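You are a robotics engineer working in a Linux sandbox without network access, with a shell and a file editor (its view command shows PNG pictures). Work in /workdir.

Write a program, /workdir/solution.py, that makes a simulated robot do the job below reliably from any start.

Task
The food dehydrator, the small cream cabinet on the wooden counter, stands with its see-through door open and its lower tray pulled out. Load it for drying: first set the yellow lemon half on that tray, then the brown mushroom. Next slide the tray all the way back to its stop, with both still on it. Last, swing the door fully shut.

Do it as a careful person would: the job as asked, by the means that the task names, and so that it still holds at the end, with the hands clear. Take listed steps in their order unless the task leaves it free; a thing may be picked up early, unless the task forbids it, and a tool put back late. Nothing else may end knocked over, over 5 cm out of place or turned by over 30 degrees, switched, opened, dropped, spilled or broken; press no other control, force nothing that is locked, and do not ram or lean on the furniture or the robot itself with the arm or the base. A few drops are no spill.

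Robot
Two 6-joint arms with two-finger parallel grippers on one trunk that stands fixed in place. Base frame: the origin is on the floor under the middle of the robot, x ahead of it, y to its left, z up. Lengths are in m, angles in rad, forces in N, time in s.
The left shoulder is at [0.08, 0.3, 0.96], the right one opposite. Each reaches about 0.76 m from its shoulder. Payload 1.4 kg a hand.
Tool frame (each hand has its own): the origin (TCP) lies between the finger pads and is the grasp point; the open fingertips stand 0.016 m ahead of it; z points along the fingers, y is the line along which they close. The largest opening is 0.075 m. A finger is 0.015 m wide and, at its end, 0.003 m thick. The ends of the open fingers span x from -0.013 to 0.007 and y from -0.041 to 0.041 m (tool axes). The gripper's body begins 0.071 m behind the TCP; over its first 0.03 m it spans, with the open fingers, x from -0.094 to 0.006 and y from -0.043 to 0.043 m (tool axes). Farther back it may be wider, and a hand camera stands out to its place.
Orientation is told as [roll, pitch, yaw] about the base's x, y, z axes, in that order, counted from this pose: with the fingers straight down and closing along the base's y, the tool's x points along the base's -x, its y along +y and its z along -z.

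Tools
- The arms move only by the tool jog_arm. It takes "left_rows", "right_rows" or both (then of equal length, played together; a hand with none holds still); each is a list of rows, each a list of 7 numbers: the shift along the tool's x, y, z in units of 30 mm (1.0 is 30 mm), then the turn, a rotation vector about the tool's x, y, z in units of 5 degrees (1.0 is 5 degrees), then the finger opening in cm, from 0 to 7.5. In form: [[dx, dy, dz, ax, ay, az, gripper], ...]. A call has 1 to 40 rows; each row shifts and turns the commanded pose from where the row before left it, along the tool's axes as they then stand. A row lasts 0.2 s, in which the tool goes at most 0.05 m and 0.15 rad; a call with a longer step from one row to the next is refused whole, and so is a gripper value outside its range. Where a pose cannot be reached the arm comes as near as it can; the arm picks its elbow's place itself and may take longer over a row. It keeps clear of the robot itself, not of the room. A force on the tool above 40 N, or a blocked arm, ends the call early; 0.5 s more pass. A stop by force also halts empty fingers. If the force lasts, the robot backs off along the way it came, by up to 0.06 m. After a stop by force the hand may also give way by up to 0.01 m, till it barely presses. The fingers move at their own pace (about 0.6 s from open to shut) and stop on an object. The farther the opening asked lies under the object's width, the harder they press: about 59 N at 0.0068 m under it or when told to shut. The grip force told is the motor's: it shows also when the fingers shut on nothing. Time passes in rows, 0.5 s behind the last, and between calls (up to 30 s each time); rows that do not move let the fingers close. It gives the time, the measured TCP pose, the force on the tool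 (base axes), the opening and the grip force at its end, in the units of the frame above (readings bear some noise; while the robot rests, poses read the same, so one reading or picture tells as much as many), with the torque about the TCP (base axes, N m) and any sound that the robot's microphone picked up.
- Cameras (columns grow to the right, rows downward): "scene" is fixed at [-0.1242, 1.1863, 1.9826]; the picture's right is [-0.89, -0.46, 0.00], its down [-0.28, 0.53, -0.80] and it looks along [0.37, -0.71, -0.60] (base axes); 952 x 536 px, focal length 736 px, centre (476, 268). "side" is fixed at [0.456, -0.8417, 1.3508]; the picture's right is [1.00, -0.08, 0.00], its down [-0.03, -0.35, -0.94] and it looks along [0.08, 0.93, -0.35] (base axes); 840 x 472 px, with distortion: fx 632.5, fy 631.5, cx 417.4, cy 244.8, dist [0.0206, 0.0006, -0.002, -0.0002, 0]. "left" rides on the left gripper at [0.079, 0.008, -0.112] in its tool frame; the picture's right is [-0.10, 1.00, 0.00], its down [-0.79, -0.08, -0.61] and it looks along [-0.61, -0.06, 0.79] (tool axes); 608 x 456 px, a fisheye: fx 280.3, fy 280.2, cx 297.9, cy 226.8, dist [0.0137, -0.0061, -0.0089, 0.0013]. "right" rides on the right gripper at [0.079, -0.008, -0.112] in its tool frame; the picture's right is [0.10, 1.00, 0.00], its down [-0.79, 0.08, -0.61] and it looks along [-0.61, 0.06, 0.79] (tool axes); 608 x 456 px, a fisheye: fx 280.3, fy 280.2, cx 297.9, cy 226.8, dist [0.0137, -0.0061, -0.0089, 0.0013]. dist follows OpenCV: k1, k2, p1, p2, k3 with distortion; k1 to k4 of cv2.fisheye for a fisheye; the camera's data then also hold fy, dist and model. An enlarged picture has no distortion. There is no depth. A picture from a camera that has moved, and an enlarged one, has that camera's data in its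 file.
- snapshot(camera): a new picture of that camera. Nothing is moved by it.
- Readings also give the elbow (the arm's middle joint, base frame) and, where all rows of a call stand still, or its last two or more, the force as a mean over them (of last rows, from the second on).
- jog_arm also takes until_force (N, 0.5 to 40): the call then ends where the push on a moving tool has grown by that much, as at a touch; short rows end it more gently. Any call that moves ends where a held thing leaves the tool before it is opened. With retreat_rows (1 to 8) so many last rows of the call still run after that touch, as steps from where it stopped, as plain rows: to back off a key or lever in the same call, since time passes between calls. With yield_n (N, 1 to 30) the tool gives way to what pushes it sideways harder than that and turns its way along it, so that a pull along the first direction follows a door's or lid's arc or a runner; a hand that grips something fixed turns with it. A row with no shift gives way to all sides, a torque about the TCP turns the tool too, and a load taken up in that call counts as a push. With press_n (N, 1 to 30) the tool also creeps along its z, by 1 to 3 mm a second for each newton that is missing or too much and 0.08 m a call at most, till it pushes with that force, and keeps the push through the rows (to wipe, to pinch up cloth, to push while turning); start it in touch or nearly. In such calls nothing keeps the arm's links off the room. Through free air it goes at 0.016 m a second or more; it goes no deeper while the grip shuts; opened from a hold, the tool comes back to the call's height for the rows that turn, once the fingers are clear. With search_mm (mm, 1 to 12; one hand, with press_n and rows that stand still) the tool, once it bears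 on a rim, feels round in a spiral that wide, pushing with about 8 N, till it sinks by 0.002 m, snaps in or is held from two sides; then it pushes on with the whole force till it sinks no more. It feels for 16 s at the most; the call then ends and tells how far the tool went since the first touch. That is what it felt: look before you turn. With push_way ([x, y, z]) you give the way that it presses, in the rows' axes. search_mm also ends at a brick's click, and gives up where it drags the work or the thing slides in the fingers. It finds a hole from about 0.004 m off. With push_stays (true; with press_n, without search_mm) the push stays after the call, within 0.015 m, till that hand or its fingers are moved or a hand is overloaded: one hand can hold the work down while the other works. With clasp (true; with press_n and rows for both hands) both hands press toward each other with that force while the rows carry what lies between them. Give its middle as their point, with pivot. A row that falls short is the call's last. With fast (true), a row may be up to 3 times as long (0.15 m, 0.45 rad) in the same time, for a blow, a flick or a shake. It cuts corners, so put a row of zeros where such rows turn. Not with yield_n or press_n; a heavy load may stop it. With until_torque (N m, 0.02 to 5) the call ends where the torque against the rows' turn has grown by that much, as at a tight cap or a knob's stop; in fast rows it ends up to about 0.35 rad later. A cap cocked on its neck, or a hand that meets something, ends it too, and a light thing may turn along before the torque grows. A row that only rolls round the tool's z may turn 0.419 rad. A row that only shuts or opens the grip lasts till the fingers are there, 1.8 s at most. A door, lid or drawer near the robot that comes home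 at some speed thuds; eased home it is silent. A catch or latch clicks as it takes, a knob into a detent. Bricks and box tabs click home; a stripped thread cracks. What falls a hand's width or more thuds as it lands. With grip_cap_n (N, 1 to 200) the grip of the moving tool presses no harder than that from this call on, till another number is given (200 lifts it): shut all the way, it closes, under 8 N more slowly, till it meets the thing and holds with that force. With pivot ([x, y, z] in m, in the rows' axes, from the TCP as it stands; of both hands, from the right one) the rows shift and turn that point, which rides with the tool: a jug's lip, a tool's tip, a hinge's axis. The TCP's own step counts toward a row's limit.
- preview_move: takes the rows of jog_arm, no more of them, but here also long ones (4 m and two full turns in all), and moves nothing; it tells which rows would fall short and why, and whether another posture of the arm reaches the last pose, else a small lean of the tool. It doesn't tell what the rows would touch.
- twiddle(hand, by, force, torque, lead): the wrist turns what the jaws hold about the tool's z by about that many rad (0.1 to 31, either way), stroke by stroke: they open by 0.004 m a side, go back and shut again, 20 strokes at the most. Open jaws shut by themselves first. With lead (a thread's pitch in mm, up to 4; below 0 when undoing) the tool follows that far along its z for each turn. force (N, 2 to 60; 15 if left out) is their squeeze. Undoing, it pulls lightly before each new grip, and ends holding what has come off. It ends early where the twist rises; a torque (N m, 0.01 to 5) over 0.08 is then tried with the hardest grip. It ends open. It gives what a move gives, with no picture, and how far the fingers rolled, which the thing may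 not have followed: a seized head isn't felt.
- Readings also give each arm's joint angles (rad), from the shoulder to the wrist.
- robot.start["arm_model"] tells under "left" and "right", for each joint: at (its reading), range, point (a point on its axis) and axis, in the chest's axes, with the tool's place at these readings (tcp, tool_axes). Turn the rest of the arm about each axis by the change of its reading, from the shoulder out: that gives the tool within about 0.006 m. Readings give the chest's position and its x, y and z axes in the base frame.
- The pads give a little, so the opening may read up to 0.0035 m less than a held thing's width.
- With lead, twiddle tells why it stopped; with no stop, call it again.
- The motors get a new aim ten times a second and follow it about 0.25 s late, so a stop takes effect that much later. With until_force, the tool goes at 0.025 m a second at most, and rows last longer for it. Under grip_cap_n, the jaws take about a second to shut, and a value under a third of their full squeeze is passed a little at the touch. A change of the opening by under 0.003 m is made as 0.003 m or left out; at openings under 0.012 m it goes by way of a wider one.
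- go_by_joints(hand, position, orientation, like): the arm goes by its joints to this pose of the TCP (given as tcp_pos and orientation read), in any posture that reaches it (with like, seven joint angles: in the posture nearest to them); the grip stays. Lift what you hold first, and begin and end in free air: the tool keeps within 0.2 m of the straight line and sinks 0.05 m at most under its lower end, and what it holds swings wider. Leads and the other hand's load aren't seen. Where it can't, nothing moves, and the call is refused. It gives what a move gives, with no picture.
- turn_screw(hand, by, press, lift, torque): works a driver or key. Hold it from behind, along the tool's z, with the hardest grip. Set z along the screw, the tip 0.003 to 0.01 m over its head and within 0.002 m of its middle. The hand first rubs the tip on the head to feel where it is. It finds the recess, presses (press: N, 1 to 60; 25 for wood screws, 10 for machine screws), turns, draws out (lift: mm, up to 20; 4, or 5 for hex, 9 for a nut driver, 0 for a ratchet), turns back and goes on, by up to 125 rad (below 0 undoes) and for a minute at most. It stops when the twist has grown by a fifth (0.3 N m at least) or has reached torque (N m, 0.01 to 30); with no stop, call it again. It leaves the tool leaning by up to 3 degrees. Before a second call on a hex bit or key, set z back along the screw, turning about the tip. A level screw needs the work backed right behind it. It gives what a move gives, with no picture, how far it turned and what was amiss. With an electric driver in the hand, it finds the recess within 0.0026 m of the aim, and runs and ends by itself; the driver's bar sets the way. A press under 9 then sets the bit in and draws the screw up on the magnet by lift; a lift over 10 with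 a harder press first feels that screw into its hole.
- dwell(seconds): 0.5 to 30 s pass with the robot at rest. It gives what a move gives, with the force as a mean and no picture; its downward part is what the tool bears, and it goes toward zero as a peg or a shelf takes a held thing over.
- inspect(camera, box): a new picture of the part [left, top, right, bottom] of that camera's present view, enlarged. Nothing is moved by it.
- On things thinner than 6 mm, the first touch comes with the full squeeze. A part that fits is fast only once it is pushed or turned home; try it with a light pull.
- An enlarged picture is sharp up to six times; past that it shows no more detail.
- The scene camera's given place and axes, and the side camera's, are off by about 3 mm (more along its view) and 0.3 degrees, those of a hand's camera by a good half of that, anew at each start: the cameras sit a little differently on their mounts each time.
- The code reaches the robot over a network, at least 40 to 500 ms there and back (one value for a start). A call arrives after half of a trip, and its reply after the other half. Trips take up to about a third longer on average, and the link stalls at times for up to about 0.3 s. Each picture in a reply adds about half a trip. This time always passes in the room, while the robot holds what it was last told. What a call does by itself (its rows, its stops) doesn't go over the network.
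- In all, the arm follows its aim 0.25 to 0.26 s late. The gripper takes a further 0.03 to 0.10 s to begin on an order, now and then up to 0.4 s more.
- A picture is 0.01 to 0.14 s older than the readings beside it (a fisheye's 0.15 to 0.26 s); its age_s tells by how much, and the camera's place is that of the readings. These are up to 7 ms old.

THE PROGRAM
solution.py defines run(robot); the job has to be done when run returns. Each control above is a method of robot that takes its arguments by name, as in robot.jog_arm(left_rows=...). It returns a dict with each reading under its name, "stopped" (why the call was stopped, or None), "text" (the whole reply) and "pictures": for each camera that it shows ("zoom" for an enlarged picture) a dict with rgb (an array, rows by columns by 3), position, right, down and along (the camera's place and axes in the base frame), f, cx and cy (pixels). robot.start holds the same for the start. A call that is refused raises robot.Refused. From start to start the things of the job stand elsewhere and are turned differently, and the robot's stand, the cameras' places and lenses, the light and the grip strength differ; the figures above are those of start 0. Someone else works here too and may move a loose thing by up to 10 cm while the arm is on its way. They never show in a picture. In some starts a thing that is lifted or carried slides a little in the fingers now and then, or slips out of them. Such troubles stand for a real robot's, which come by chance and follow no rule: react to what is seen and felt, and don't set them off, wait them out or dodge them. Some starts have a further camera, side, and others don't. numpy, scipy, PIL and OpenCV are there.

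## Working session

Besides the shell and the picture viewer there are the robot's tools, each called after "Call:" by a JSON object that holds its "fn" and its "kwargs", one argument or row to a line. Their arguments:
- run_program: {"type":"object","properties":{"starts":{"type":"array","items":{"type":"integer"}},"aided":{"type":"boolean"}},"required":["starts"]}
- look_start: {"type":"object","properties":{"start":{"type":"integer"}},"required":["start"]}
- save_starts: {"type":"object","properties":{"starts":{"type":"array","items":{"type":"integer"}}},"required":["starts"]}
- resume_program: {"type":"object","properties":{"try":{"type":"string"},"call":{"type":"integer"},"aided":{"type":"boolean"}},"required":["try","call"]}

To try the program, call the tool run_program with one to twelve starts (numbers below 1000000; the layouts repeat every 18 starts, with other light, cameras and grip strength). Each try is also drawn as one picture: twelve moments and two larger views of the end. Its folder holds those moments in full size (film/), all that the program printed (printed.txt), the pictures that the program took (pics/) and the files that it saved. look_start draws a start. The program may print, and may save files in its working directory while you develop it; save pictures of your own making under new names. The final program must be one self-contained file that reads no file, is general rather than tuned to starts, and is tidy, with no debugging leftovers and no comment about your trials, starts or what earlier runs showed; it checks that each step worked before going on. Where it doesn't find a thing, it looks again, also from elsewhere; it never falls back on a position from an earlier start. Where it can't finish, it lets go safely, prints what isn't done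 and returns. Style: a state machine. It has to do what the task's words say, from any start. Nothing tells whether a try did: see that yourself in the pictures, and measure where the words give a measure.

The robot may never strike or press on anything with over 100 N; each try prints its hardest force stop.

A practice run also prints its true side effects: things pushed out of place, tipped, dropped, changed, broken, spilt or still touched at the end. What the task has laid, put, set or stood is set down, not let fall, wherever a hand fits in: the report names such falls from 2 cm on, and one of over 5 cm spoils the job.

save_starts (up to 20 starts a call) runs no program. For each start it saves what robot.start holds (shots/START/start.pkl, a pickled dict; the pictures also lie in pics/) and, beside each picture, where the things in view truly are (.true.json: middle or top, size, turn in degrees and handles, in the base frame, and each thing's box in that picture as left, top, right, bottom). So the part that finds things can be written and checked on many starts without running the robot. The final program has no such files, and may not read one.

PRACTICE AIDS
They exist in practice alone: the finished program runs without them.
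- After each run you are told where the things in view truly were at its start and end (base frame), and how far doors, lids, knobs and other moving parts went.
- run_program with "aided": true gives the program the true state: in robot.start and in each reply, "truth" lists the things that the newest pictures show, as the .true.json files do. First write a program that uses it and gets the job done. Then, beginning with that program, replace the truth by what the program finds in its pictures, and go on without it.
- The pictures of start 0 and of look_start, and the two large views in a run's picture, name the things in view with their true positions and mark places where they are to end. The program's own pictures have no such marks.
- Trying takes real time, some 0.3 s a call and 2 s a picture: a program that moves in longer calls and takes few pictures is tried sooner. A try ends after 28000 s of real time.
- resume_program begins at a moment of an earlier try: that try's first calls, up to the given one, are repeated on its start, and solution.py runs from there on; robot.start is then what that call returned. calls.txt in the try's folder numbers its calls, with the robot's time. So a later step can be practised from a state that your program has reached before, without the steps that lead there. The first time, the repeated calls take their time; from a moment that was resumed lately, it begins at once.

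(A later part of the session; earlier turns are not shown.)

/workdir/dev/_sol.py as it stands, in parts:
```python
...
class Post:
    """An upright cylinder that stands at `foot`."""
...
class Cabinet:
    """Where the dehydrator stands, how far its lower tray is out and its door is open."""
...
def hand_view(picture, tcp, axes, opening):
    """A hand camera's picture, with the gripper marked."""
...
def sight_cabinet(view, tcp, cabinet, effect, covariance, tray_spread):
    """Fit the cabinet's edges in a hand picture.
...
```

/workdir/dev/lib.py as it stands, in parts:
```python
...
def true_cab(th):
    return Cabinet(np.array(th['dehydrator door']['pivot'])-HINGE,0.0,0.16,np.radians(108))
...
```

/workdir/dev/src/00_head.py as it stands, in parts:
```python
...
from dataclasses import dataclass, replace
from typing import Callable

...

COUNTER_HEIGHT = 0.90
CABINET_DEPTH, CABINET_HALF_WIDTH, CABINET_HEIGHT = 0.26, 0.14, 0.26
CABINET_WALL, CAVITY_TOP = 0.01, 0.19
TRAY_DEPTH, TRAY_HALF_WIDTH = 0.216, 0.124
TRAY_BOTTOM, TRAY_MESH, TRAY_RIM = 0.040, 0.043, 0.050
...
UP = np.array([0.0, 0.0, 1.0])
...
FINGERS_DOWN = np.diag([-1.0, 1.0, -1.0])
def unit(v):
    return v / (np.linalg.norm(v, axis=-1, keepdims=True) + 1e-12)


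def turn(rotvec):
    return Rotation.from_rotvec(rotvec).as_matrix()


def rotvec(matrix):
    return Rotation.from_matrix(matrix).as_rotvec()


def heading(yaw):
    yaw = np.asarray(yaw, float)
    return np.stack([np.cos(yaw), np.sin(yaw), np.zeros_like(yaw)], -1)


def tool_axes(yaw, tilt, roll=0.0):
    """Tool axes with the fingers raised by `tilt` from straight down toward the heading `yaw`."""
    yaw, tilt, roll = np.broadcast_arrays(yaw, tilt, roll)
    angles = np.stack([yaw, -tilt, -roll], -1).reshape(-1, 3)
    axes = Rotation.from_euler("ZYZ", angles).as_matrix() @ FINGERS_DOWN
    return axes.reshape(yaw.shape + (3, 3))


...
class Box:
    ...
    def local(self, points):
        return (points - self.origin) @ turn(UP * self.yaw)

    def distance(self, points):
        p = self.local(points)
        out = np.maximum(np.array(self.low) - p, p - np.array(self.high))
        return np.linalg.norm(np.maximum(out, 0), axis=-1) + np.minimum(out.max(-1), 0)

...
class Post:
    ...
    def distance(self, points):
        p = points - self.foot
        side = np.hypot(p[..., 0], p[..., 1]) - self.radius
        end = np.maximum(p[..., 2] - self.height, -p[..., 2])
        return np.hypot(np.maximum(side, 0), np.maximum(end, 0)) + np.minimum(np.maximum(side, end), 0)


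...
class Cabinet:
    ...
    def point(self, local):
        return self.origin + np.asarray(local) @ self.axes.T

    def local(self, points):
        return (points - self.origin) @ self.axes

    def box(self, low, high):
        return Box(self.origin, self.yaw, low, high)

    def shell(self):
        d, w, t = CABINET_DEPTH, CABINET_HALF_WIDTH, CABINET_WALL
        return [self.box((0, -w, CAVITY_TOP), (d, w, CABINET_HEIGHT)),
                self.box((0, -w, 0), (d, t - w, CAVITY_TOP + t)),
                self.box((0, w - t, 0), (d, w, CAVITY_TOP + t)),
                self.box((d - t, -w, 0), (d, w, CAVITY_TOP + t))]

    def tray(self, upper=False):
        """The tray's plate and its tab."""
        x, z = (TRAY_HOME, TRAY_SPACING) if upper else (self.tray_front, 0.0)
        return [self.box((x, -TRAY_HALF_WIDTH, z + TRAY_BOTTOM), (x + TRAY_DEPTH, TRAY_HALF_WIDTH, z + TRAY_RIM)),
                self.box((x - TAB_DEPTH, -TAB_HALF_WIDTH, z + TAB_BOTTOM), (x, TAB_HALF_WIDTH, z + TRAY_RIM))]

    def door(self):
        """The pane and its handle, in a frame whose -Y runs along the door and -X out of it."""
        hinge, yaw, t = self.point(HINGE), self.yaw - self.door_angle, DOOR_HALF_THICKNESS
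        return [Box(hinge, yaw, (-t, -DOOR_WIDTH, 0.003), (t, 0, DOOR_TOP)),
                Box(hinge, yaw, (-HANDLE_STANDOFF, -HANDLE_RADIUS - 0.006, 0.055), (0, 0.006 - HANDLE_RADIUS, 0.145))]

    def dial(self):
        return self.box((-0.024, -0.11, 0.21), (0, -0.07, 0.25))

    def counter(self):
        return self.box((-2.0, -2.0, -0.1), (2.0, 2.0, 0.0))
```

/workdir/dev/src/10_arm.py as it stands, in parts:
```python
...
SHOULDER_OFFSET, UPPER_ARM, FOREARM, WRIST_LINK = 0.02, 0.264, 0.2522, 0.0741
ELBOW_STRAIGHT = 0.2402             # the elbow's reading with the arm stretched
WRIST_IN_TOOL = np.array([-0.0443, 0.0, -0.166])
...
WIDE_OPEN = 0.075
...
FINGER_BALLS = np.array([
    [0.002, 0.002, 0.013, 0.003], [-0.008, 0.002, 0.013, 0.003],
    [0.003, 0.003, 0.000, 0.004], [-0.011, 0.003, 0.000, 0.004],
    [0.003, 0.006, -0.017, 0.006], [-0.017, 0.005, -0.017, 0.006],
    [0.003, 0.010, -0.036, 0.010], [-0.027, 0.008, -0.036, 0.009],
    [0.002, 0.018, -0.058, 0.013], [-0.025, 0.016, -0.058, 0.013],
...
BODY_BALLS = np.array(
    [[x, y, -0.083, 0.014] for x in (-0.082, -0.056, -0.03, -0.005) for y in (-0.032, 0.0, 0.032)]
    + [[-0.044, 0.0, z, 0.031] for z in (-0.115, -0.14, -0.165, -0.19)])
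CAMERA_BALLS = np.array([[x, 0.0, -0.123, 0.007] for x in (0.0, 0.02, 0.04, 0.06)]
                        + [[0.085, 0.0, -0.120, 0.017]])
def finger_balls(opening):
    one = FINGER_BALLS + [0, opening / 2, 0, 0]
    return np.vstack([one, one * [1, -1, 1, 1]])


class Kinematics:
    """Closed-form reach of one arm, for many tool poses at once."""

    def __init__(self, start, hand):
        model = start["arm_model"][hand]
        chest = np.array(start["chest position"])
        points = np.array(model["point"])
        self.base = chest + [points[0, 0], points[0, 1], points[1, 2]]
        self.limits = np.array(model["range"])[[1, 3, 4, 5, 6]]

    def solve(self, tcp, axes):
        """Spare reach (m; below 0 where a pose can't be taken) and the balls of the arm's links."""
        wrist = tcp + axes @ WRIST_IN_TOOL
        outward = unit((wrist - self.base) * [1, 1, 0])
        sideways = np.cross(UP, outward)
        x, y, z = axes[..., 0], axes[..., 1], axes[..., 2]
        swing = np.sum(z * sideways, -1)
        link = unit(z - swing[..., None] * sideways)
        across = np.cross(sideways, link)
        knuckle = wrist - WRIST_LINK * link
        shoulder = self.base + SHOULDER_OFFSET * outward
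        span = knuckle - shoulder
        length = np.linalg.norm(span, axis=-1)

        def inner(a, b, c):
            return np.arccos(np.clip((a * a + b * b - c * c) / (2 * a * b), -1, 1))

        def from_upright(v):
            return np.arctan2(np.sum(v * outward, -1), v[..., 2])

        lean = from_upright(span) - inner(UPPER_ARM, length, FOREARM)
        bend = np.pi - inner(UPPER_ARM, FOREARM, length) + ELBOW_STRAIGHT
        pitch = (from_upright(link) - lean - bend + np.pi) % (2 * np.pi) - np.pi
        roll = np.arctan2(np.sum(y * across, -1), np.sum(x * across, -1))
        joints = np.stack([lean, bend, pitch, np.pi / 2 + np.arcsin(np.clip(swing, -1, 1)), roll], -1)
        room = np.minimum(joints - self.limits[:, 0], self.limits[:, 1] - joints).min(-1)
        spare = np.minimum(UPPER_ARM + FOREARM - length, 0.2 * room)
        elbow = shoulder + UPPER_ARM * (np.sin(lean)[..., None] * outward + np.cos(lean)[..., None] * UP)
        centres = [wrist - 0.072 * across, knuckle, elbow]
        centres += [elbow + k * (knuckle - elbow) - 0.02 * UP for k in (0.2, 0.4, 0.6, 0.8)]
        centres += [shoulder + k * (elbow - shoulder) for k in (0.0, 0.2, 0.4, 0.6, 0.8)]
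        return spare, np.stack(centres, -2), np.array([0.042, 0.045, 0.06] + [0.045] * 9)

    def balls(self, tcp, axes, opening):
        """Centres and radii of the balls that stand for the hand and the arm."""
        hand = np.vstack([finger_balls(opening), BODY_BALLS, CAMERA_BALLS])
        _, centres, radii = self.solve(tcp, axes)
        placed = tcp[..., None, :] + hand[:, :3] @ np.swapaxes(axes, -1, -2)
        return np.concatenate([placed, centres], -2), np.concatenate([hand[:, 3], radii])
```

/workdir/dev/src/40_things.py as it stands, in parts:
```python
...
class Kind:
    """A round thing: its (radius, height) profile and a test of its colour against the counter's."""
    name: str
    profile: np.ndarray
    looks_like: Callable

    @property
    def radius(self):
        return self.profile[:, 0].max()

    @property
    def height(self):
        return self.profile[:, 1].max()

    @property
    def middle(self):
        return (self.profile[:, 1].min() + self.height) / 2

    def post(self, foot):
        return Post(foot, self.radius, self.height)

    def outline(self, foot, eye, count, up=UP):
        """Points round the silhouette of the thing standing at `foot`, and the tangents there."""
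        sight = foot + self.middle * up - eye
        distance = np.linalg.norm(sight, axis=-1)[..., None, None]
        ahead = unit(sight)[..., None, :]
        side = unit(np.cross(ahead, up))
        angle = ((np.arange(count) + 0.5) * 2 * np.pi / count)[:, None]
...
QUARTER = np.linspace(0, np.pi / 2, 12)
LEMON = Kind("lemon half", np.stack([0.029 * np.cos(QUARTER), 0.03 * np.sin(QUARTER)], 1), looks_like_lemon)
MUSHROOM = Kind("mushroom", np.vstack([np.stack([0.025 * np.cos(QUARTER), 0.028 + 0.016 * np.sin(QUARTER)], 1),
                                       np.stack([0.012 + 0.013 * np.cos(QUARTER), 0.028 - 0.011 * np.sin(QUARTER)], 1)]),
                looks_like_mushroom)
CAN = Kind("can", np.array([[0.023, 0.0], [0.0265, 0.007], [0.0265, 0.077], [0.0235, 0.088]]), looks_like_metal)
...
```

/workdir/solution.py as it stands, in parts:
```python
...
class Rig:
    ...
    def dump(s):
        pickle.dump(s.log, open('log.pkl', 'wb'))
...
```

View /workdir/dev/a.png

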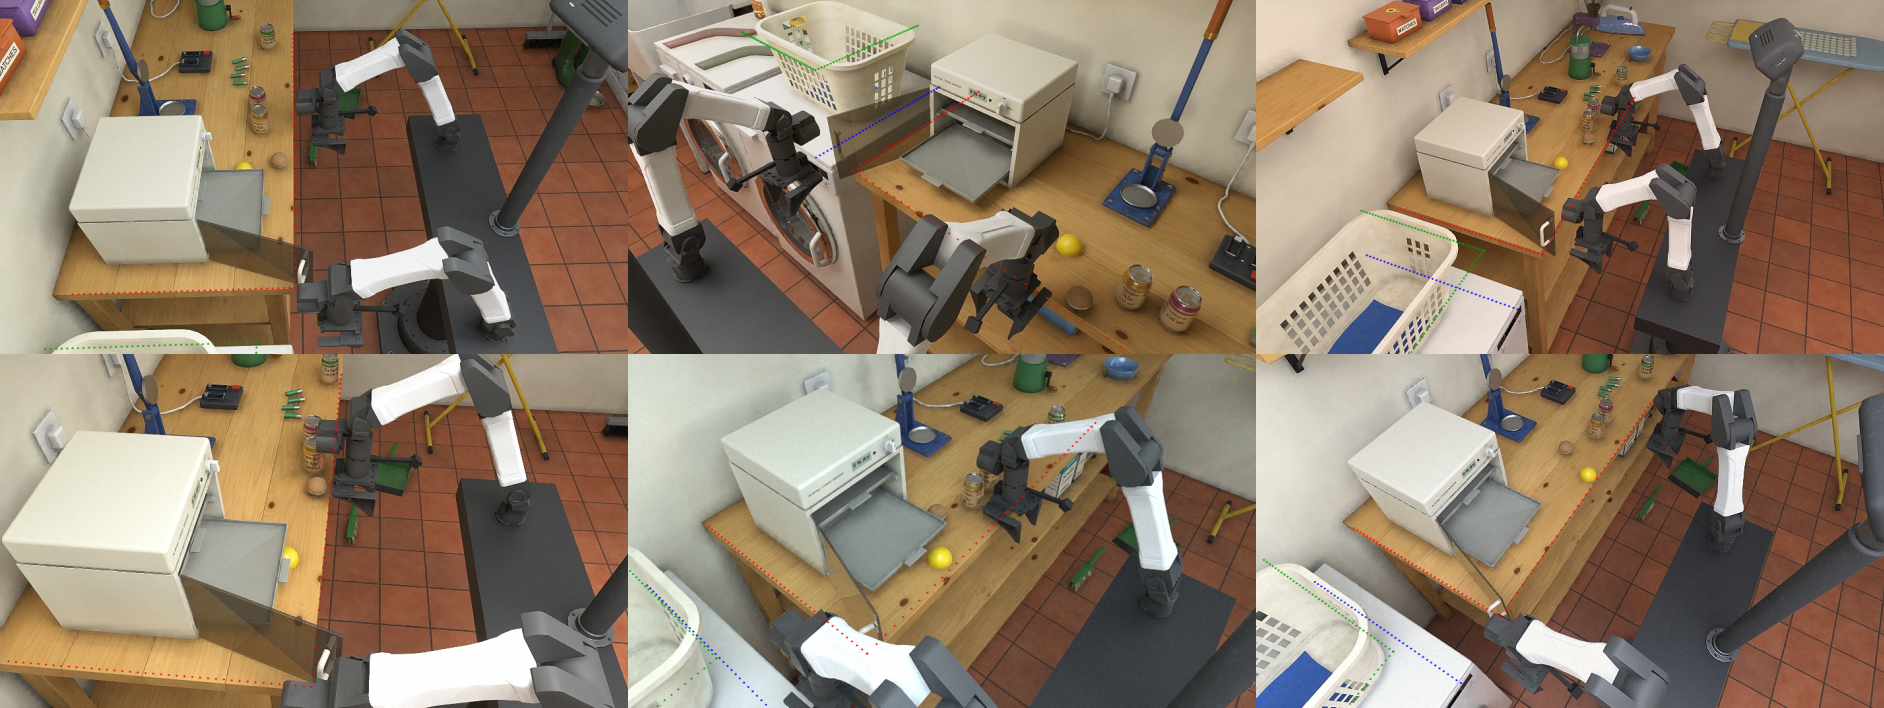

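```bash
cd /workdir/dev; python3 - <<'E'
p='src/00_head.py'; s=open(p).read()
s=s.replace('''    def counter(self):
        return self.box((-2.0, -2.0, -0.1), (2.0, 2.0, 0.0))
''','''    def counter(self):
        return self.box((-COUNTER_AHEAD, -2.0, -1.0), (0.5, COUNTER_BESIDE, 0.0))

    def off_limits(self):
        """The room past the counter's end, where other furniture stands."""
        return [self.box((-0.25, 0.35, -1.0), (0.5, 2.0, -0.03)), self.box((-0.17, 0.40, -0.03), (0.5, 2.0, 0.22))]
''')
s=s.replace("COUNTER_HEIGHT = 0.90\n","COUNTER_HEIGHT = 0.90\nCOUNTER_AHEAD, COUNTER_BESIDE = 0.225, 0.225    # its top runs on this far before the cabinet and left of its middle\n")
open(p,'w').write(s)
p='src/10_arm.py'; s=open(p).read()
a=s.index('    def solve(self')
s=s[:a]+'''    def solve(self, tcp, axes):
        wrist = tcp + axes @ WRIST_IN_TOOL
        outward = unit((wrist - self.base) * [1, 1, 0])
        sideways = np.cross(UP, outward)
        x, y, z = axes[..., 0], axes[..., 1], axes[..., 2]
        swing = np.sum(z * sideways, -1)
        link = unit(z - swing[..., None] * sideways)
        across = np.cross(sideways, link)
        knuckle = wrist - WRIST_LINK * link
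        shoulder = self.base + SHOULDER_OFFSET * outward
        length = np.linalg.norm(knuckle - shoulder, axis=-1)

        def inner(a, b, c):
            return np.arccos(np.clip((a * a + b * b - c * c) / (2 * a * b), -1, 1))

        def from_upright(v):
            return np.arctan2(np.sum(v * outward, -1), v[..., 2])

        lean = from_upright(knuckle - shoulder) - inner(UPPER_ARM, length, FOREARM)
        bend = np.pi - inner(UPPER_ARM, FOREARM, length) + ELBOW_STRAIGHT
        pitch = (from_upright(link) - lean - bend + np.pi) % (2 * np.pi) - np.pi
        roll = np.arctan2(np.sum(y * across, -1), np.sum(x * across, -1))
        joints = np.stack([lean, bend, pitch, np.pi / 2 + np.arcsin(np.clip(swing, -1, 1)), roll], -1)
        room = np.minimum(joints - self.limits[:, 0], self.limits[:, 1] - joints).min(-1)
        spare = np.minimum(UPPER_ARM + FOREARM - length, 0.15 * room)
        elbow = shoulder + UPPER_ARM * (np.sin(lean)[..., None] * outward + np.cos(lean)[..., None] * UP)
        return Posture(spare, shoulder, elbow, knuckle, wrist, sideways, across)

    def balls(self, tcp, axes, opening):
        """Centres and radii of the balls that stand for the fingers, the hand and the arm, in that order."""
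        hand = np.vstack([finger_balls(opening), BODY_BALLS, CAMERA_BALLS])
        at = self.solve(tcp, axes)
        links = [at.wrist - 0.072 * at.across, at.knuckle, at.elbow]
        links += [at.elbow + k * (at.knuckle - at.elbow) for k in (0.2, 0.4, 0.6, 0.8)]
        links += [at.shoulder + k * (at.elbow - at.shoulder) for k in (0.2, 0.5, 0.8)]
        placed = tcp[..., None, :] + hand[:, :3] @ np.swapaxes(axes, -1, -2)
        return (np.concatenate([placed, np.stack(links, -2)], -2),
                np.concatenate([hand[:, 3], [0.042, 0.045, 0.06] + [0.05] * 7]))

    def effect(self, tcp, axes):
        """How small errors of the six joints and of the arm's stand turn (rows 0-2) and shift the tool."""
        at = self.solve(tcp, axes)
        joints = [(UP, self.base), (at.sideways, at.shoulder), (at.sideways, at.elbow),
                  (at.sideways, at.knuckle), (at.across, at.wrist), (axes[:, 2], at.wrist)]
        columns = [np.concatenate([axis, np.cross(axis, tcp - point)]) for axis, point in joints]
        return np.hstack([np.array(columns).T, np.eye(6)[:, 3:]])
'''
s=s.replace('''class Kinematics:''','''class Posture(NamedTuple):
    spare: np.ndarray               # reach in hand (m); below 0 where the pose can't be taken
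    shoulder: np.ndarray
    elbow: np.ndarray
    knuckle: np.ndarray
    wrist: np.ndarray
    sideways: np.ndarray            # axis of the shoulder, elbow and knuckle
    across: np.ndarray              # axis of the wrist's swing


class Kinematics:''')
open(p,'w').write(s)
p='src/00_head.py'; s=open(p).read()
s=s.replace("from typing import Callable","from typing import Callable, NamedTuple")
open(p,'w').write(s)
E
cat > src/50_control.py <<'E'


# ------------------------------------------------------------------ moving an arm

ROW_SHIFT, ROW_TURN, MOST_ROWS = 0.03, np.radians(5), 40
FREE, CAREFUL, CREEP = 0.03, 0.012, 0.005           # tool travel in one row
FIRST_DOUBT = np.concatenate([np.radians([1.0, 1.0, 1.2, 2.5, 2.5, 2.5]), [0.007, 0.007, 0.003]])
DRIFT = np.concatenate([np.radians([0.3, 0.3, 0.4, 0.8, 0.8, 0.8]), [0.001, 0.001, 0.001]])


class Blocked(Exception):
    """A move met something, or no free way was found."""


class Arm:
    """One arm. Its poses are the hand's true ones, as far as the sightings so far tell."""

    def __init__(self, robot, hand, readings):
        self.robot, self.hand, self.readings = robot, hand, readings
        self.kinematics = Kinematics(robot.start, hand)
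        self.errors, self.covariance = np.zeros(len(FIRST_DOUBT)), np.diag(FIRST_DOUBT ** 2)
        self.opening = self.width

    @property
    def width(self):
        return float(np.clip(self.readings[f"{self.hand}_grip_width"], 0, WIDE_OPEN))

    def reading(self):
        angles = self.readings[f"{self.hand}_orientation"]
        return np.array(self.readings[f"{self.hand}_tcp_pos"]), Rotation.from_euler("xyz", angles).as_matrix() @ FINGERS_DOWN

    def pose(self):
        tcp, axes = self.reading()
        error = self.kinematics.effect(tcp, axes) @ self.errors
        return tcp + error[3:], turn(error[:3]) @ axes

    def reading_for(self, tcp, axes):
        read_tcp, read_axes = tcp, axes
        for _ in range(3):
            error = self.kinematics.effect(read_tcp, read_axes) @ self.errors
            read_tcp, read_axes = tcp - error[3:], turn(-error[:3]) @ axes
        return read_tcp, read_axes

    def jog(self, rows, **limits):
        """Play rows of [shift, turn]; returns the reason if they were stopped."""
        rows = [[*map(float, row), 100 * self.opening] for row in rows]
        for first in range(0, len(rows), MOST_ROWS):
            reply = self.robot.jog_arm(**{f"{self.hand}_rows": rows[first:first + MOST_ROWS]}, **limits)
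            self.readings.update(reply)
            if reply["stopped"]:
                return reply["stopped"]
        return None

    def follow(self, poses, step, **limits):
        """Go through the poses in straight lines; returns the reason if the move was stopped."""
        tcp, axes = self.reading()
        rows, travel = [], 0.0
        for pose in poses:
            to_tcp, to_axes = self.reading_for(*pose)
            shift, twist = to_tcp - tcp, rotvec(axes.T @ to_axes)
            count = int(np.ceil(max(np.linalg.norm(shift) / step, np.linalg.norm(twist) / min(5 * step, 0.12), 1e-6)))
            for _ in range(count):
                rows.append(np.concatenate([shift @ axes / ROW_SHIFT, twist / ROW_TURN]) / count)
                axes = axes @ turn(twist / count)
            travel += np.linalg.norm(shift) + 0.15 * np.linalg.norm(twist)
            tcp = to_tcp
        self.covariance = self.covariance + np.diag(DRIFT ** 2) * (min(travel, 0.3) / 0.3)
        return self.jog(rows + [np.zeros(6)], **limits)

    def go(self, poses, step, within=0.004):
        """Go through the poses, then make up for what the soft joints leave of the last one."""
        stopped = self.follow(poses, step)
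        for _ in range(3):
            if stopped or self.miss(*poses[-1]) < within:
                break
            stopped = self.follow(poses[-1:], min(step, CAREFUL))
        if stopped:
            raise Blocked(f"the {self.hand} arm was stopped: {stopped}")

    def miss(self, tcp, axes):
        now, now_axes = self.pose()
        return max(np.linalg.norm(tcp - now), 0.1 * np.linalg.norm(rotvec(axes @ now_axes.T)))

    def grip(self, opening, **limits):
        self.opening = float(np.clip(opening, 0, WIDE_OPEN))
        self.jog([np.zeros(6)] * 2, **limits)

    def snapshot(self):
        return self.robot.snapshot(camera=self.hand)["pictures"][self.hand]

    def view(self, picture):
        """A picture just taken by this hand, with its camera where it truly is."""
        (read_tcp, read_axes), (tcp, axes) = self.reading(), self.pose()
        twist = axes @ read_axes.T
        moved = {name: twist @ picture[name] for name in ("right", "down", "along")}
        moved["position"] = tcp + twist @ (picture["position"] - read_tcp)
        return hand_view({**picture, **moved}, tcp, axes, self.width)

    def sight(self, view, cabinet, tray_spread=0.001):
        """Learn the arm's errors from the cabinet in a hand picture; returns the tray's travel, or None."""
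        effect = self.kinematics.effect(*self.reading())
        change, covariance, share = sight_cabinet(view, self.pose()[0], cabinet, effect, self.covariance, tray_spread)
        if share < 0.55:
            return None
        self.errors = self.errors + change[:-1]
        self.covariance = covariance[:-1, :-1] + np.diag(DRIFT ** 2) * 0.1
        return cabinet.tray_out + change[-1]
E
cat > src/60_plan.py <<'E'


# ------------------------------------------------------------------ planning

FINGER_COUNT = 2 * len(FINGER_BALLS)


@dataclass(frozen=True)
class Load:
    """A thing in the hand: its foot and its upright axis in the tool frame."""
    kind: Kind
    foot: np.ndarray
    up: np.ndarray

    def points(self):
        side = unit(np.cross(self.up, [0.0, 1.0, 0.0]))
        ring = heading(np.arange(8) * np.pi / 4)[:, :2] @ np.stack([side, np.cross(self.up, side)])
        rims = [(self.kind.stand, 0.0), *self.kind.profile[[0, 6]]]
        return self.foot + np.vstack([r * ring + z * self.up for r, z in rims] + [self.kind.height * self.up])


def clearance(arm, tcp, axes, opening, solids, touchable=(), load=None):
    """The least gap between the arm and the solids. Fingers and load may meet the touchable ones."""
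    centres, radii = arm.kinematics.balls(tcp, axes, opening)
    gaps = [(solid.distance(centres[..., FINGER_COUNT:, :]) - radii[FINGER_COUNT:]).min(-1) for solid in touchable]
    if load:
        points = tcp[..., None, :] + load.points() @ np.swapaxes(axes, -1, -2)
        centres, radii = np.concatenate([centres, points], -2), np.concatenate([radii, np.zeros(points.shape[-2])])
    gaps += [(solid.distance(centres) - radii).min(-1) for solid in solids]
    return np.min(gaps, 0)


def spare_reach(arm, tcp, axes):
    """Reach in hand at true poses, for which the motors have to read a little otherwise."""
    middle = np.unravel_index(np.argmax(arm.kinematics.solve(tcp, axes).spare), tcp.shape[:-1])
    error = arm.kinematics.effect(tcp[middle], axes[middle]) @ arm.errors
    return arm.kinematics.solve(tcp - error[3:], turn(-error[:3]) @ axes).spare


def plan_path(arm, goal, opening, solids, load=None, margin=0.03):
    """A smooth way to the goal pose that keeps clear of the solids; a load is kept level and low."""
    (tcp, axes), (to_tcp, to_axes) = arm.pose(), goal
    twist = rotvec(to_axes @ axes.T)
    knots = np.linspace(0, 1, 5)
    rng = np.random.default_rng()

    def paths(bends, count):
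        s = np.linspace(0, 1, count + 1)
        blend = np.stack([np.interp(s, knots, e) for e in np.eye(len(knots))[1:-1]], 1)
        bend = blend @ bends
        twists = turn(bend[..., 3:].reshape(-1, 3)).reshape(bend.shape[:2] + (3, 3))
        return tcp + s[:, None] * (to_tcp - tcp) + bend[..., :3], twists @ turn(s[:, None] * twist) @ axes

    def costs(bends):
        p, r = paths(bends, 24)
        gap = clearance(arm, p, r, opening, solids, load=load)
        spare = arm.kinematics.solve(p, r).spare
        reach_wanted = np.minimum(0.015, np.linspace(spare[0, 0], spare[0, -1], p.shape[1]))
        steps = np.linalg.norm(np.diff(p, axis=1), axis=-1) + 0.08 * np.linalg.norm(np.diff(r, axis=1), axis=(-2, -1))
        danger = (np.maximum(1 - gap / margin, 0) ** 3 * 12 + np.maximum(reach_wanted - spare, 0) * 1500)
        if load:
            danger = danger + 15 * np.maximum((p + r @ load.foot)[..., 2] - COUNTER_HEIGHT - 0.04, 0)
        return np.sum((steps + 0.004) * (1 + np.maximum(danger[:, 1:], danger[:, :-1])), 1) + 3 * np.sum(steps ** 2, 1)

    spread = np.array([0.06, 0.06, 0.06] + ([0.0, 0.0, 0.25] if load else [0.25] * 3))
    best = np.zeros((1, 3, 6))
    for scale in (1.0, 1.0, 0.6, 0.4, 0.3, 0.2, 0.15, 0.1):
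        noise = 0.7 * (rng.normal(size=(100, 3, 6)) + rng.normal(size=(100, 1, 6))) * spread * scale
        tries = np.concatenate([best, best[rng.integers(len(best), size=100)] + noise])
        best = tries[np.argsort(costs(tries))[:6]]
    p, r = (a[0] for a in paths(best[:1], 48))
    gap = clearance(arm, p, r, opening, solids, load=load)
    if gap.min() < min(0.004, gap[0] - 0.002, gap[-1] - 0.002):
        raise Blocked(f"no free way for the {arm.hand} arm")
    return list(zip(p[12::12], r[12::12])) if not load else list(zip(p[6::6], r[6::6]))


def combinations(*values):
    return [g.ravel() for g in np.meshgrid(*values, indexing="ij")]


def bearing(arm, point):
    offset = point - arm.kinematics.base
    return np.arctan2(offset[..., 1], offset[..., 0])


def grasp_pose(kind, foot, axes):
    return foot + kind.grip_height * UP - axes @ kind.pad, axes


class Grasp(NamedTuple):
    axes: np.ndarray
    approach: np.ndarray            # from the grasp back to where the last, straight stretch begins
    tilt: float
    merit: float


def merit(gap, spare):
    """Plans are ranked by their tightest spot; below 0 they won't do."""
    gap, spare = np.minimum(gap, 0.02), np.minimum(1.5 * (spare - 0.002), 0.02)
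    return np.minimum(gap, spare) + 0.1 * (gap + spare)


def plan_grasps(arm, kind, foot, counter, solids):
    """For each tilt of the hand, the best way to take the thing from the counter."""
    grasps = []
    for tilt in np.radians(np.arange(20, 76, 2.5)):
        swing, slope = combinations(np.radians(np.arange(-60, 61, 7.5)), np.radians([20, 45, 70, 90]))
        yaw = bearing(arm, foot) + swing
        tcp, axes = grasp_pose(kind, foot, tool_axes(yaw, tilt))
        approach = 0.055 * (np.sin(slope)[:, None] * UP - np.cos(slope)[:, None] * heading(yaw))
        line = tcp + np.linspace(0, 1, 5)[:, None, None] * approach
        along = np.broadcast_to(axes, line.shape + (3,))
        load = Load(kind, (foot - tcp[0]) @ axes[0], UP @ axes[0])
        gap = np.minimum(clearance(arm, line, along, WIDE_OPEN, solids, [counter]).min(0),
                         clearance(arm, line[2:], along[2:], kind.width, solids, load=load).min(0))
        score = merit(gap, spare_reach(arm, line, along).min(0)) - 0.003 * np.abs(swing) - 0.002 * np.abs(slope - 0.9)
        k = np.argmax(score)
        grasps.append(Grasp(axes[k], approach[k], tilt, score[k]))
    return grasps


class Placing(NamedTuple):
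    spot: np.ndarray                # in the cabinet's frame
    axes: np.ndarray
    tilt: float
    merit: float


def tray_spots(cabinet):
    inset = 0.04
    x, y = combinations(np.arange(cabinet.tray_front + inset, -0.01, 0.017),
                        np.linspace(inset - TRAY_HALF_WIDTH, TRAY_HALF_WIDTH - inset, 10))
    return np.stack([x, y, np.full_like(x, TRAY_MESH)], 1)


def placing_options(arm, kind, cabinet, tilt, solids):
    """All ways to set the thing on the tray with this tilt: spots, hand poses and merits."""
    spots = tray_spots(cabinet)
    index, swing = combinations(np.arange(len(spots)), np.radians(np.arange(-30, 31, 10)))
    spots, feet = spots[index], cabinet.point(spots[index])
    tcp, axes = grasp_pose(kind, feet, tool_axes(bearing(arm, feet) + swing, tilt))
    line = tcp + np.array([0.0, 0.025])[:, None, None] * UP
    along = np.broadcast_to(axes, line.shape + (3,))
    load = Load(kind, (feet[0] - tcp[0]) @ axes[0], UP @ axes[0])
    gap = clearance(arm, line, along, kind.release, solids, cabinet.tray(), load).min(0)
    rim = np.minimum(TRAY_HALF_WIDTH - np.abs(spots[:, 1]), spots[:, 0] - cabinet.tray_front)
    fingers = arm.kinematics.balls(tcp, axes, kind.release)[0][:, :FINGER_COUNT]
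    low = np.where(fingers[..., 2] < COUNTER_HEIGHT + TRAY_RIM + 0.008, 1.0, np.nan)
    fingers = cabinet.local(fingers)
    finger_rim = np.minimum(TRAY_HALF_WIDTH - np.abs(fingers[..., 1]), fingers[..., 0] - cabinet.tray_front) - 0.006
    gap = np.minimum(gap, np.nan_to_num(finger_rim * low, nan=1.0).min(1))
    score = merit(gap, spare_reach(arm, line, along).min(0)) - 0.003 * np.abs(swing) + 0.15 * np.minimum(rim - 0.06, 0)
    return spots, tcp, axes, score


def plan_placing(arm, kind, cabinet, tilt, solids, next_kind=None):
    """The best place on the tray for this tilt, which leaves room for the thing that comes next."""
    spots, _, axes, score = placing_options(arm, kind, cabinet, tilt, solids)
    if next_kind:
        later_spots, tcp, later_axes, later = placing_options(arm, next_kind, cabinet, next_kind.usual_tilt, solids)
        best = np.argsort(-later)[:60]
        centres, radii = arm.kinematics.balls(tcp[best], later_axes[best], next_kind.release)
        for spot in np.unique(spots, axis=0):
            post = kind.post(cabinet.point(spot))
            gap = np.minimum((post.distance(centres) - radii).min(1),
                             np.linalg.norm(later_spots[best] - spot, axis=1) - kind.radius - next_kind.radius)
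            here = np.all(spots == spot, 1)
            left = np.minimum(later[best], 1.2 * gap).max()
            score[here] = np.minimum(score[here], left) + 0.2 * (score[here] + left)
    k = np.argmax(score)
    return Placing(spots[k], axes[k], tilt, score[k])
E
python3 - <<'E'
p='src/40_things.py'; s=open(p).read()
s=s.replace('''    looks_like: Callable

''','''    looks_like: Callable
    stand: float = 0.0              # radius of what it stands on
    grip_height: float = 0.0        # the fingers take it this high over its foot ...
    pad: np.ndarray = None          # ... with this point of the tool
    may_lean: float = 0.0           # it still comes to stand when let go at this slant
    usual_tilt: float = np.radians(55)

    @property
    def width(self):
        return 2 * self.radius

    @property
    def release(self):
        return min(self.width + 0.014, WIDE_OPEN)

''')
s=s.replace("1), looks_like_lemon)","1), looks_like_lemon,\n             stand=0.029, grip_height=0.011, pad=np.array([-0.001, 0.0, 0.012]), may_lean=np.radians(18))")
s=s.replace("                looks_like_mushroom)","                looks_like_mushroom,\n                stand=0.01, grip_height=0.028, pad=np.array([-0.003, 0.0, 0.006]), may_lean=np.radians(6))")
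open(p,'w').write(s)
E
cat > t_plan.py <<'E'
from lib import *
class R: pass
for s in range(18):
    st,th=load(s); T=true_cab(th); r=R(); r.start=st; arm=Arm(r,'right',dict(st))
    foot=lambda n:np.array(th[n]['centre'][:2]+[.9])
    fixed=T.shell()+T.tray(True)+T.door()+[T.dial()]
    cans=[CAN.post(foot(n)) for n in th if ' can' in n]
    out=f'{s}'; t=time.time(); placed=[]
    for kind,other in((LEMON,MUSHROOM),(MUSHROOM,None)):
        sol=fixed+T.tray()+cans+([other.post(foot(other.name))] if other else [])
        G=plan_grasps(arm,kind,foot(kind.name),T.counter(),sol)
        ok=[f'{np.degrees(g.tilt):.0f}:{g.merit*1000:.0f}' for g in G if g.merit>-0.003]
        P=[plan_placing(arm,kind,T,np.radians(a),fixed+[T.counter()]+placed,other) for a in (40,45,50,55,60,65)]
        b=max(P[:4] if kind is MUSHROOM else P,key=lambda p:p.merit); placed=[kind.post(T.point(b.spot))]
        out+=f'\n  {kind.name[:3]} grasp {" ".join(ok[::-1][:8])} | place '+' '.join(f'{p.merit*1000:.0f}' for p in P)+f' {b.spot[:2].round(3)}'
    print(out,f'{time.time()-t:.1f}s')
E
python3 t_plan.py
```

```text
0
  lem grasp 75:23 72:23 70:23 68:23 65:23 63:23 60:23 58:23 | place -19 6 12 29 33 28 [-0.081  0.028]
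  mus grasp 60:-1 58:7 55:14 53:21 50:23 48:23 45:23 42:24 | place -27 8 21 24 24 24 [-0.064 -0.065] 3.5s
1
  lem grasp 55:-1 53:3 50:1 | place -73 -30 -6 10 27 27 [-0.081 -0.009]
  mus grasp 75:24 72:24 70:24 68:24 65:24 63:24 60:24 58:24 | place -71 -35 0 17 20 20 [-0.098 -0.084] 3.3s
2
  lem grasp 55:2 53:9 50:17 48:24 45:24 42:24 40:24 38:24 | place -19 6 12 29 33 28 [-0.081  0.028]
  mus grasp 75:24 72:24 70:24 68:24 65:24 63:24 60:24 58:24 | place -27 8 21 24 24 24 [-0.064 -0.065] 3.3s
3
  lem grasp 75:24 72:24 70:24 68:24 65:24 63:24 60:24 58:24 | place 6 25 30 33 34 28 [-0.064  0.047]
  mus grasp 75:24 72:24 70:24 68:24 65:24 63:24 60:24 58:24 | place -1 21 24 24 24 24 [-0.064 -0.047] 3.2s
4
  lem grasp 75:24 72:24 70:24 68:24 65:24 63:24 60:24 58:24 | place -19 6 12 29 33 28 [-0.081  0.028]
  mus grasp 60:-1 58:7 55:14 53:21 50:24 48:24 45:24 42:24 | place -28 8 21 24 24 24 [-0.064 -0.065] 3.2s
5
  lem grasp 75:14 72:16 70:18 68:19 65:20 63:21 60:22 58:23 | place -108 -64 -28 -21 -3 9 [-0.081 -0.028]
  mus grasp 75:24 72:24 70:24 68:24 65:24 63:24 60:24 58:24 | place -97 -62 -27 3 6 6 [-0.098 -0.084] 3.2s
6
  lem grasp 75:24 72:24 70:24 68:24 65:24 63:24 60:24 58:24 | place 27 32 33 33 34 27 [-0.064  0.047]
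  mus grasp 60:-1 58:7 55:14 53:21 50:24 48:24 45:24 42:24 | place 21 24 24 24 24 24 [-0.064 -0.047] 3.2s
7
  lem grasp 75:1 72:3 70:5 68:7 65:8 63:9 60:10 58:12 | place 25 33 33 34 34 29 [-0.064  0.047]
  mus grasp 75:24 72:24 70:24 68:24 65:24 63:24 60:24 58:24 | place 20 24 24 24 24 24 [-0.064 -0.047] 3.2s
8
  lem grasp 75:11 72:9 70:8 68:6 65:5 63:4 60:3 58:2 | place 6 25 30 33 34 28 [-0.064  0.047]
  mus grasp 75:24 72:24 70:24 68:24 65:24 63:24 60:24 58:24 | place -1 21 24 24 24 24 [-0.064 -0.047] 3.3s
9
  lem grasp 55:1 53:8 50:15 48:23 45:23 42:23 40:23 38:23 | place 5 12 24 32 33 27 [-0.064  0.028]
  mus grasp 75:24 72:24 70:24 68:24 65:24 63:24 60:24 58:24 | place 5 21 24 24 24 24 [-0.064 -0.065] 3.0s
10
  lem grasp 75:24 72:24 70:24 68:24 65:24 63:24 60:24 58:24 | place 27 32 33 33 34 27 [-0.064  0.047]
  mus grasp 60:-1 58:7 55:14 53:21 50:23 48:23 45:23 42:23 | place 21 24 24 24 24 24 [-0.064 -0.047] 3.1s
11
  lem grasp 75:24 72:24 70:24 68:24 65:24 63:24 60:23 58:23 | place 33 33 34 34 34 28 [-0.064  0.047]
  mus grasp 48:-2 45:1 42:1 40:1 38:1 35:1 32:0 30:0 | place 24 24 24 24 24 24 [-0.064 -0.047] 3.2s
12
  lem grasp 75:24 72:24 70:24 68:24 65:24 63:24 60:24 58:24 | place -19 6 12 29 33 28 [-0.081  0.028]
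  mus grasp 60:-1 58:7 55:14 53:21 50:24 48:24 45:24 42:24 | place -27 8 21 24 24 24 [-0.064 -0.065] 3.1s
13
  lem grasp 55:1 53:9 50:16 48:24 45:24 42:24 40:24 38:24 | place 5 12 24 32 33 27 [-0.064  0.028]
  mus grasp 60:-1 58:6 55:13 53:19 50:21 48:21 45:21 42:21 | place 5 21 24 24 24 24 [-0.064 -0.065] 3.1s
14
  lem grasp 75:24 72:24 70:24 68:24 65:24 63:24 60:24 58:24 | place -19 6 12 29 33 28 [-0.081  0.028]
  mus grasp 60:-1 58:7 55:14 53:21 50:24 48:24 45:24 42:24 | place -27 8 21 24 24 24 [-0.064 -0.065] 3.2s
15
  lem grasp 55:1 53:9 50:16 48:23 45:23 42:15 | place -19 6 12 29 33 28 [-0.081  0.028]
  mus grasp 60:-1 58:6 55:13 53:19 50:22 48:22 45:21 42:19 | place -27 9 21 24 24 24 [-0.064 -0.065] 3.1s
16
  lem grasp 75:24 72:24 70:24 68:24 65:24 63:24 60:24 58:24 | place -73 -30 -6 10 27 27 [-0.081 -0.009]
  mus grasp 75:24 72:24 70:24 68:24 65:24 63:24 60:24 58:24 | place -71 -35 0 17 20 20 [-0.098 -0.084] 3.1s
17
  lem grasp 58:0 55:6 53:12 50:18 48:24 45:24 42:24 40:24 | place 6 25 30 33 34 28 [-0.064  0.047]
  mus grasp 58:1 | place -1 21 24 24 24 24 [-0.064 -0.047] 3.3s
```

```bash
cd /workdir/dev; cat > mk.sh <<'E'
#!/bin/bash
# mk.sh extra1.py ... : library + extras -> solution.py
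cd /workdir/dev; cat src/[0-8]*.py "$@" > ../solution.py; python3 -m py_compile ../solution.py && echo built; rm -rf ../__pycache__
E
chmod +x mk.sh; cat > x_touch.py <<'E'

import pickle
def run(robot):
    np.set_printoptions(precision=1,suppress=True,linewidth=200)
    th={t['name']:t for t in robot.start['truth']}
    cab=Cabinet(np.array(th['dehydrator door']['pivot'])-HINGE,0.0,0.16,np.radians(108))
    rd=dict(robot.start); arm=Arm(robot,'right',rd); log=[]
    fixed=cab.shell()+cab.tray()+cab.tray(True)+cab.door()+[cab.dial(),cab.counter()]
    things=[Post(np.array(t['centre'][:2]+[.9]),.03,t['size'][2]) for n,t in th.items() if 'size' in t and 'centre' in t and 'dehy' not in n]
    def to(p,yaw,tilt,roll=0):
        goal=(np.array(p),tool_axes(*np.radians([yaw,tilt,roll])))
        arm.go(plan_path(arm,goal,arm.opening,fixed+things),FREE)
    def sight(tag):
        pic=arm.snapshot(); a=arm.pose(); out=arm.sight(arm.view(pic),cab); b=arm.pose()
        log.append((tag,dict(rd,truth=None),pic))
        print(tag,out is not None,'innov',(b[0]-a[0])*1000,np.degrees(rotvec(b[1]@a[1].T)),'off',(b[0]-arm.reading()[0])*1000,'j',np.degrees(arm.errors[:6]))
    to(cab.point([-.30,-.26,.17]),10,42); sight('survey')
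    to(cab.point([-.22,-.1,.12]),30,55); sight('b')
    to(cab.point([-.19,-.08,.075]),20,72,-60); sight('c')
    to(cab.point([-.19,-.08,.075]),20,72,60); sight('d')
    for tilt in (62,35):
        p=cab.point([-.06,-.22,.045 if tilt>50 else .032])
        to(p,12,tilt); sight('low')
        axes=arm.pose()[1]
        for k in range(9):
            arm.jog([np.r_[-0.003*UP@axes/ROW_SHIFT,0,0,0],np.zeros(6),np.zeros(6)])
            q,Q=arm.pose(); print('  ',tilt,'z',round((q[2]-.9)*1000,1),'tilt',np.degrees(np.arccos(-Q[2,2])).round(1),'F',rd['right_wrist_force'],rd['right_wrist_torque'][1],end=';')
        print(); sight('down')
        arm.follow([(p,axes)],CAREFUL)
    pickle.dump(log,open('log.pkl','wb'))
E
./mk.sh x_touch.py
```

```text
built
```

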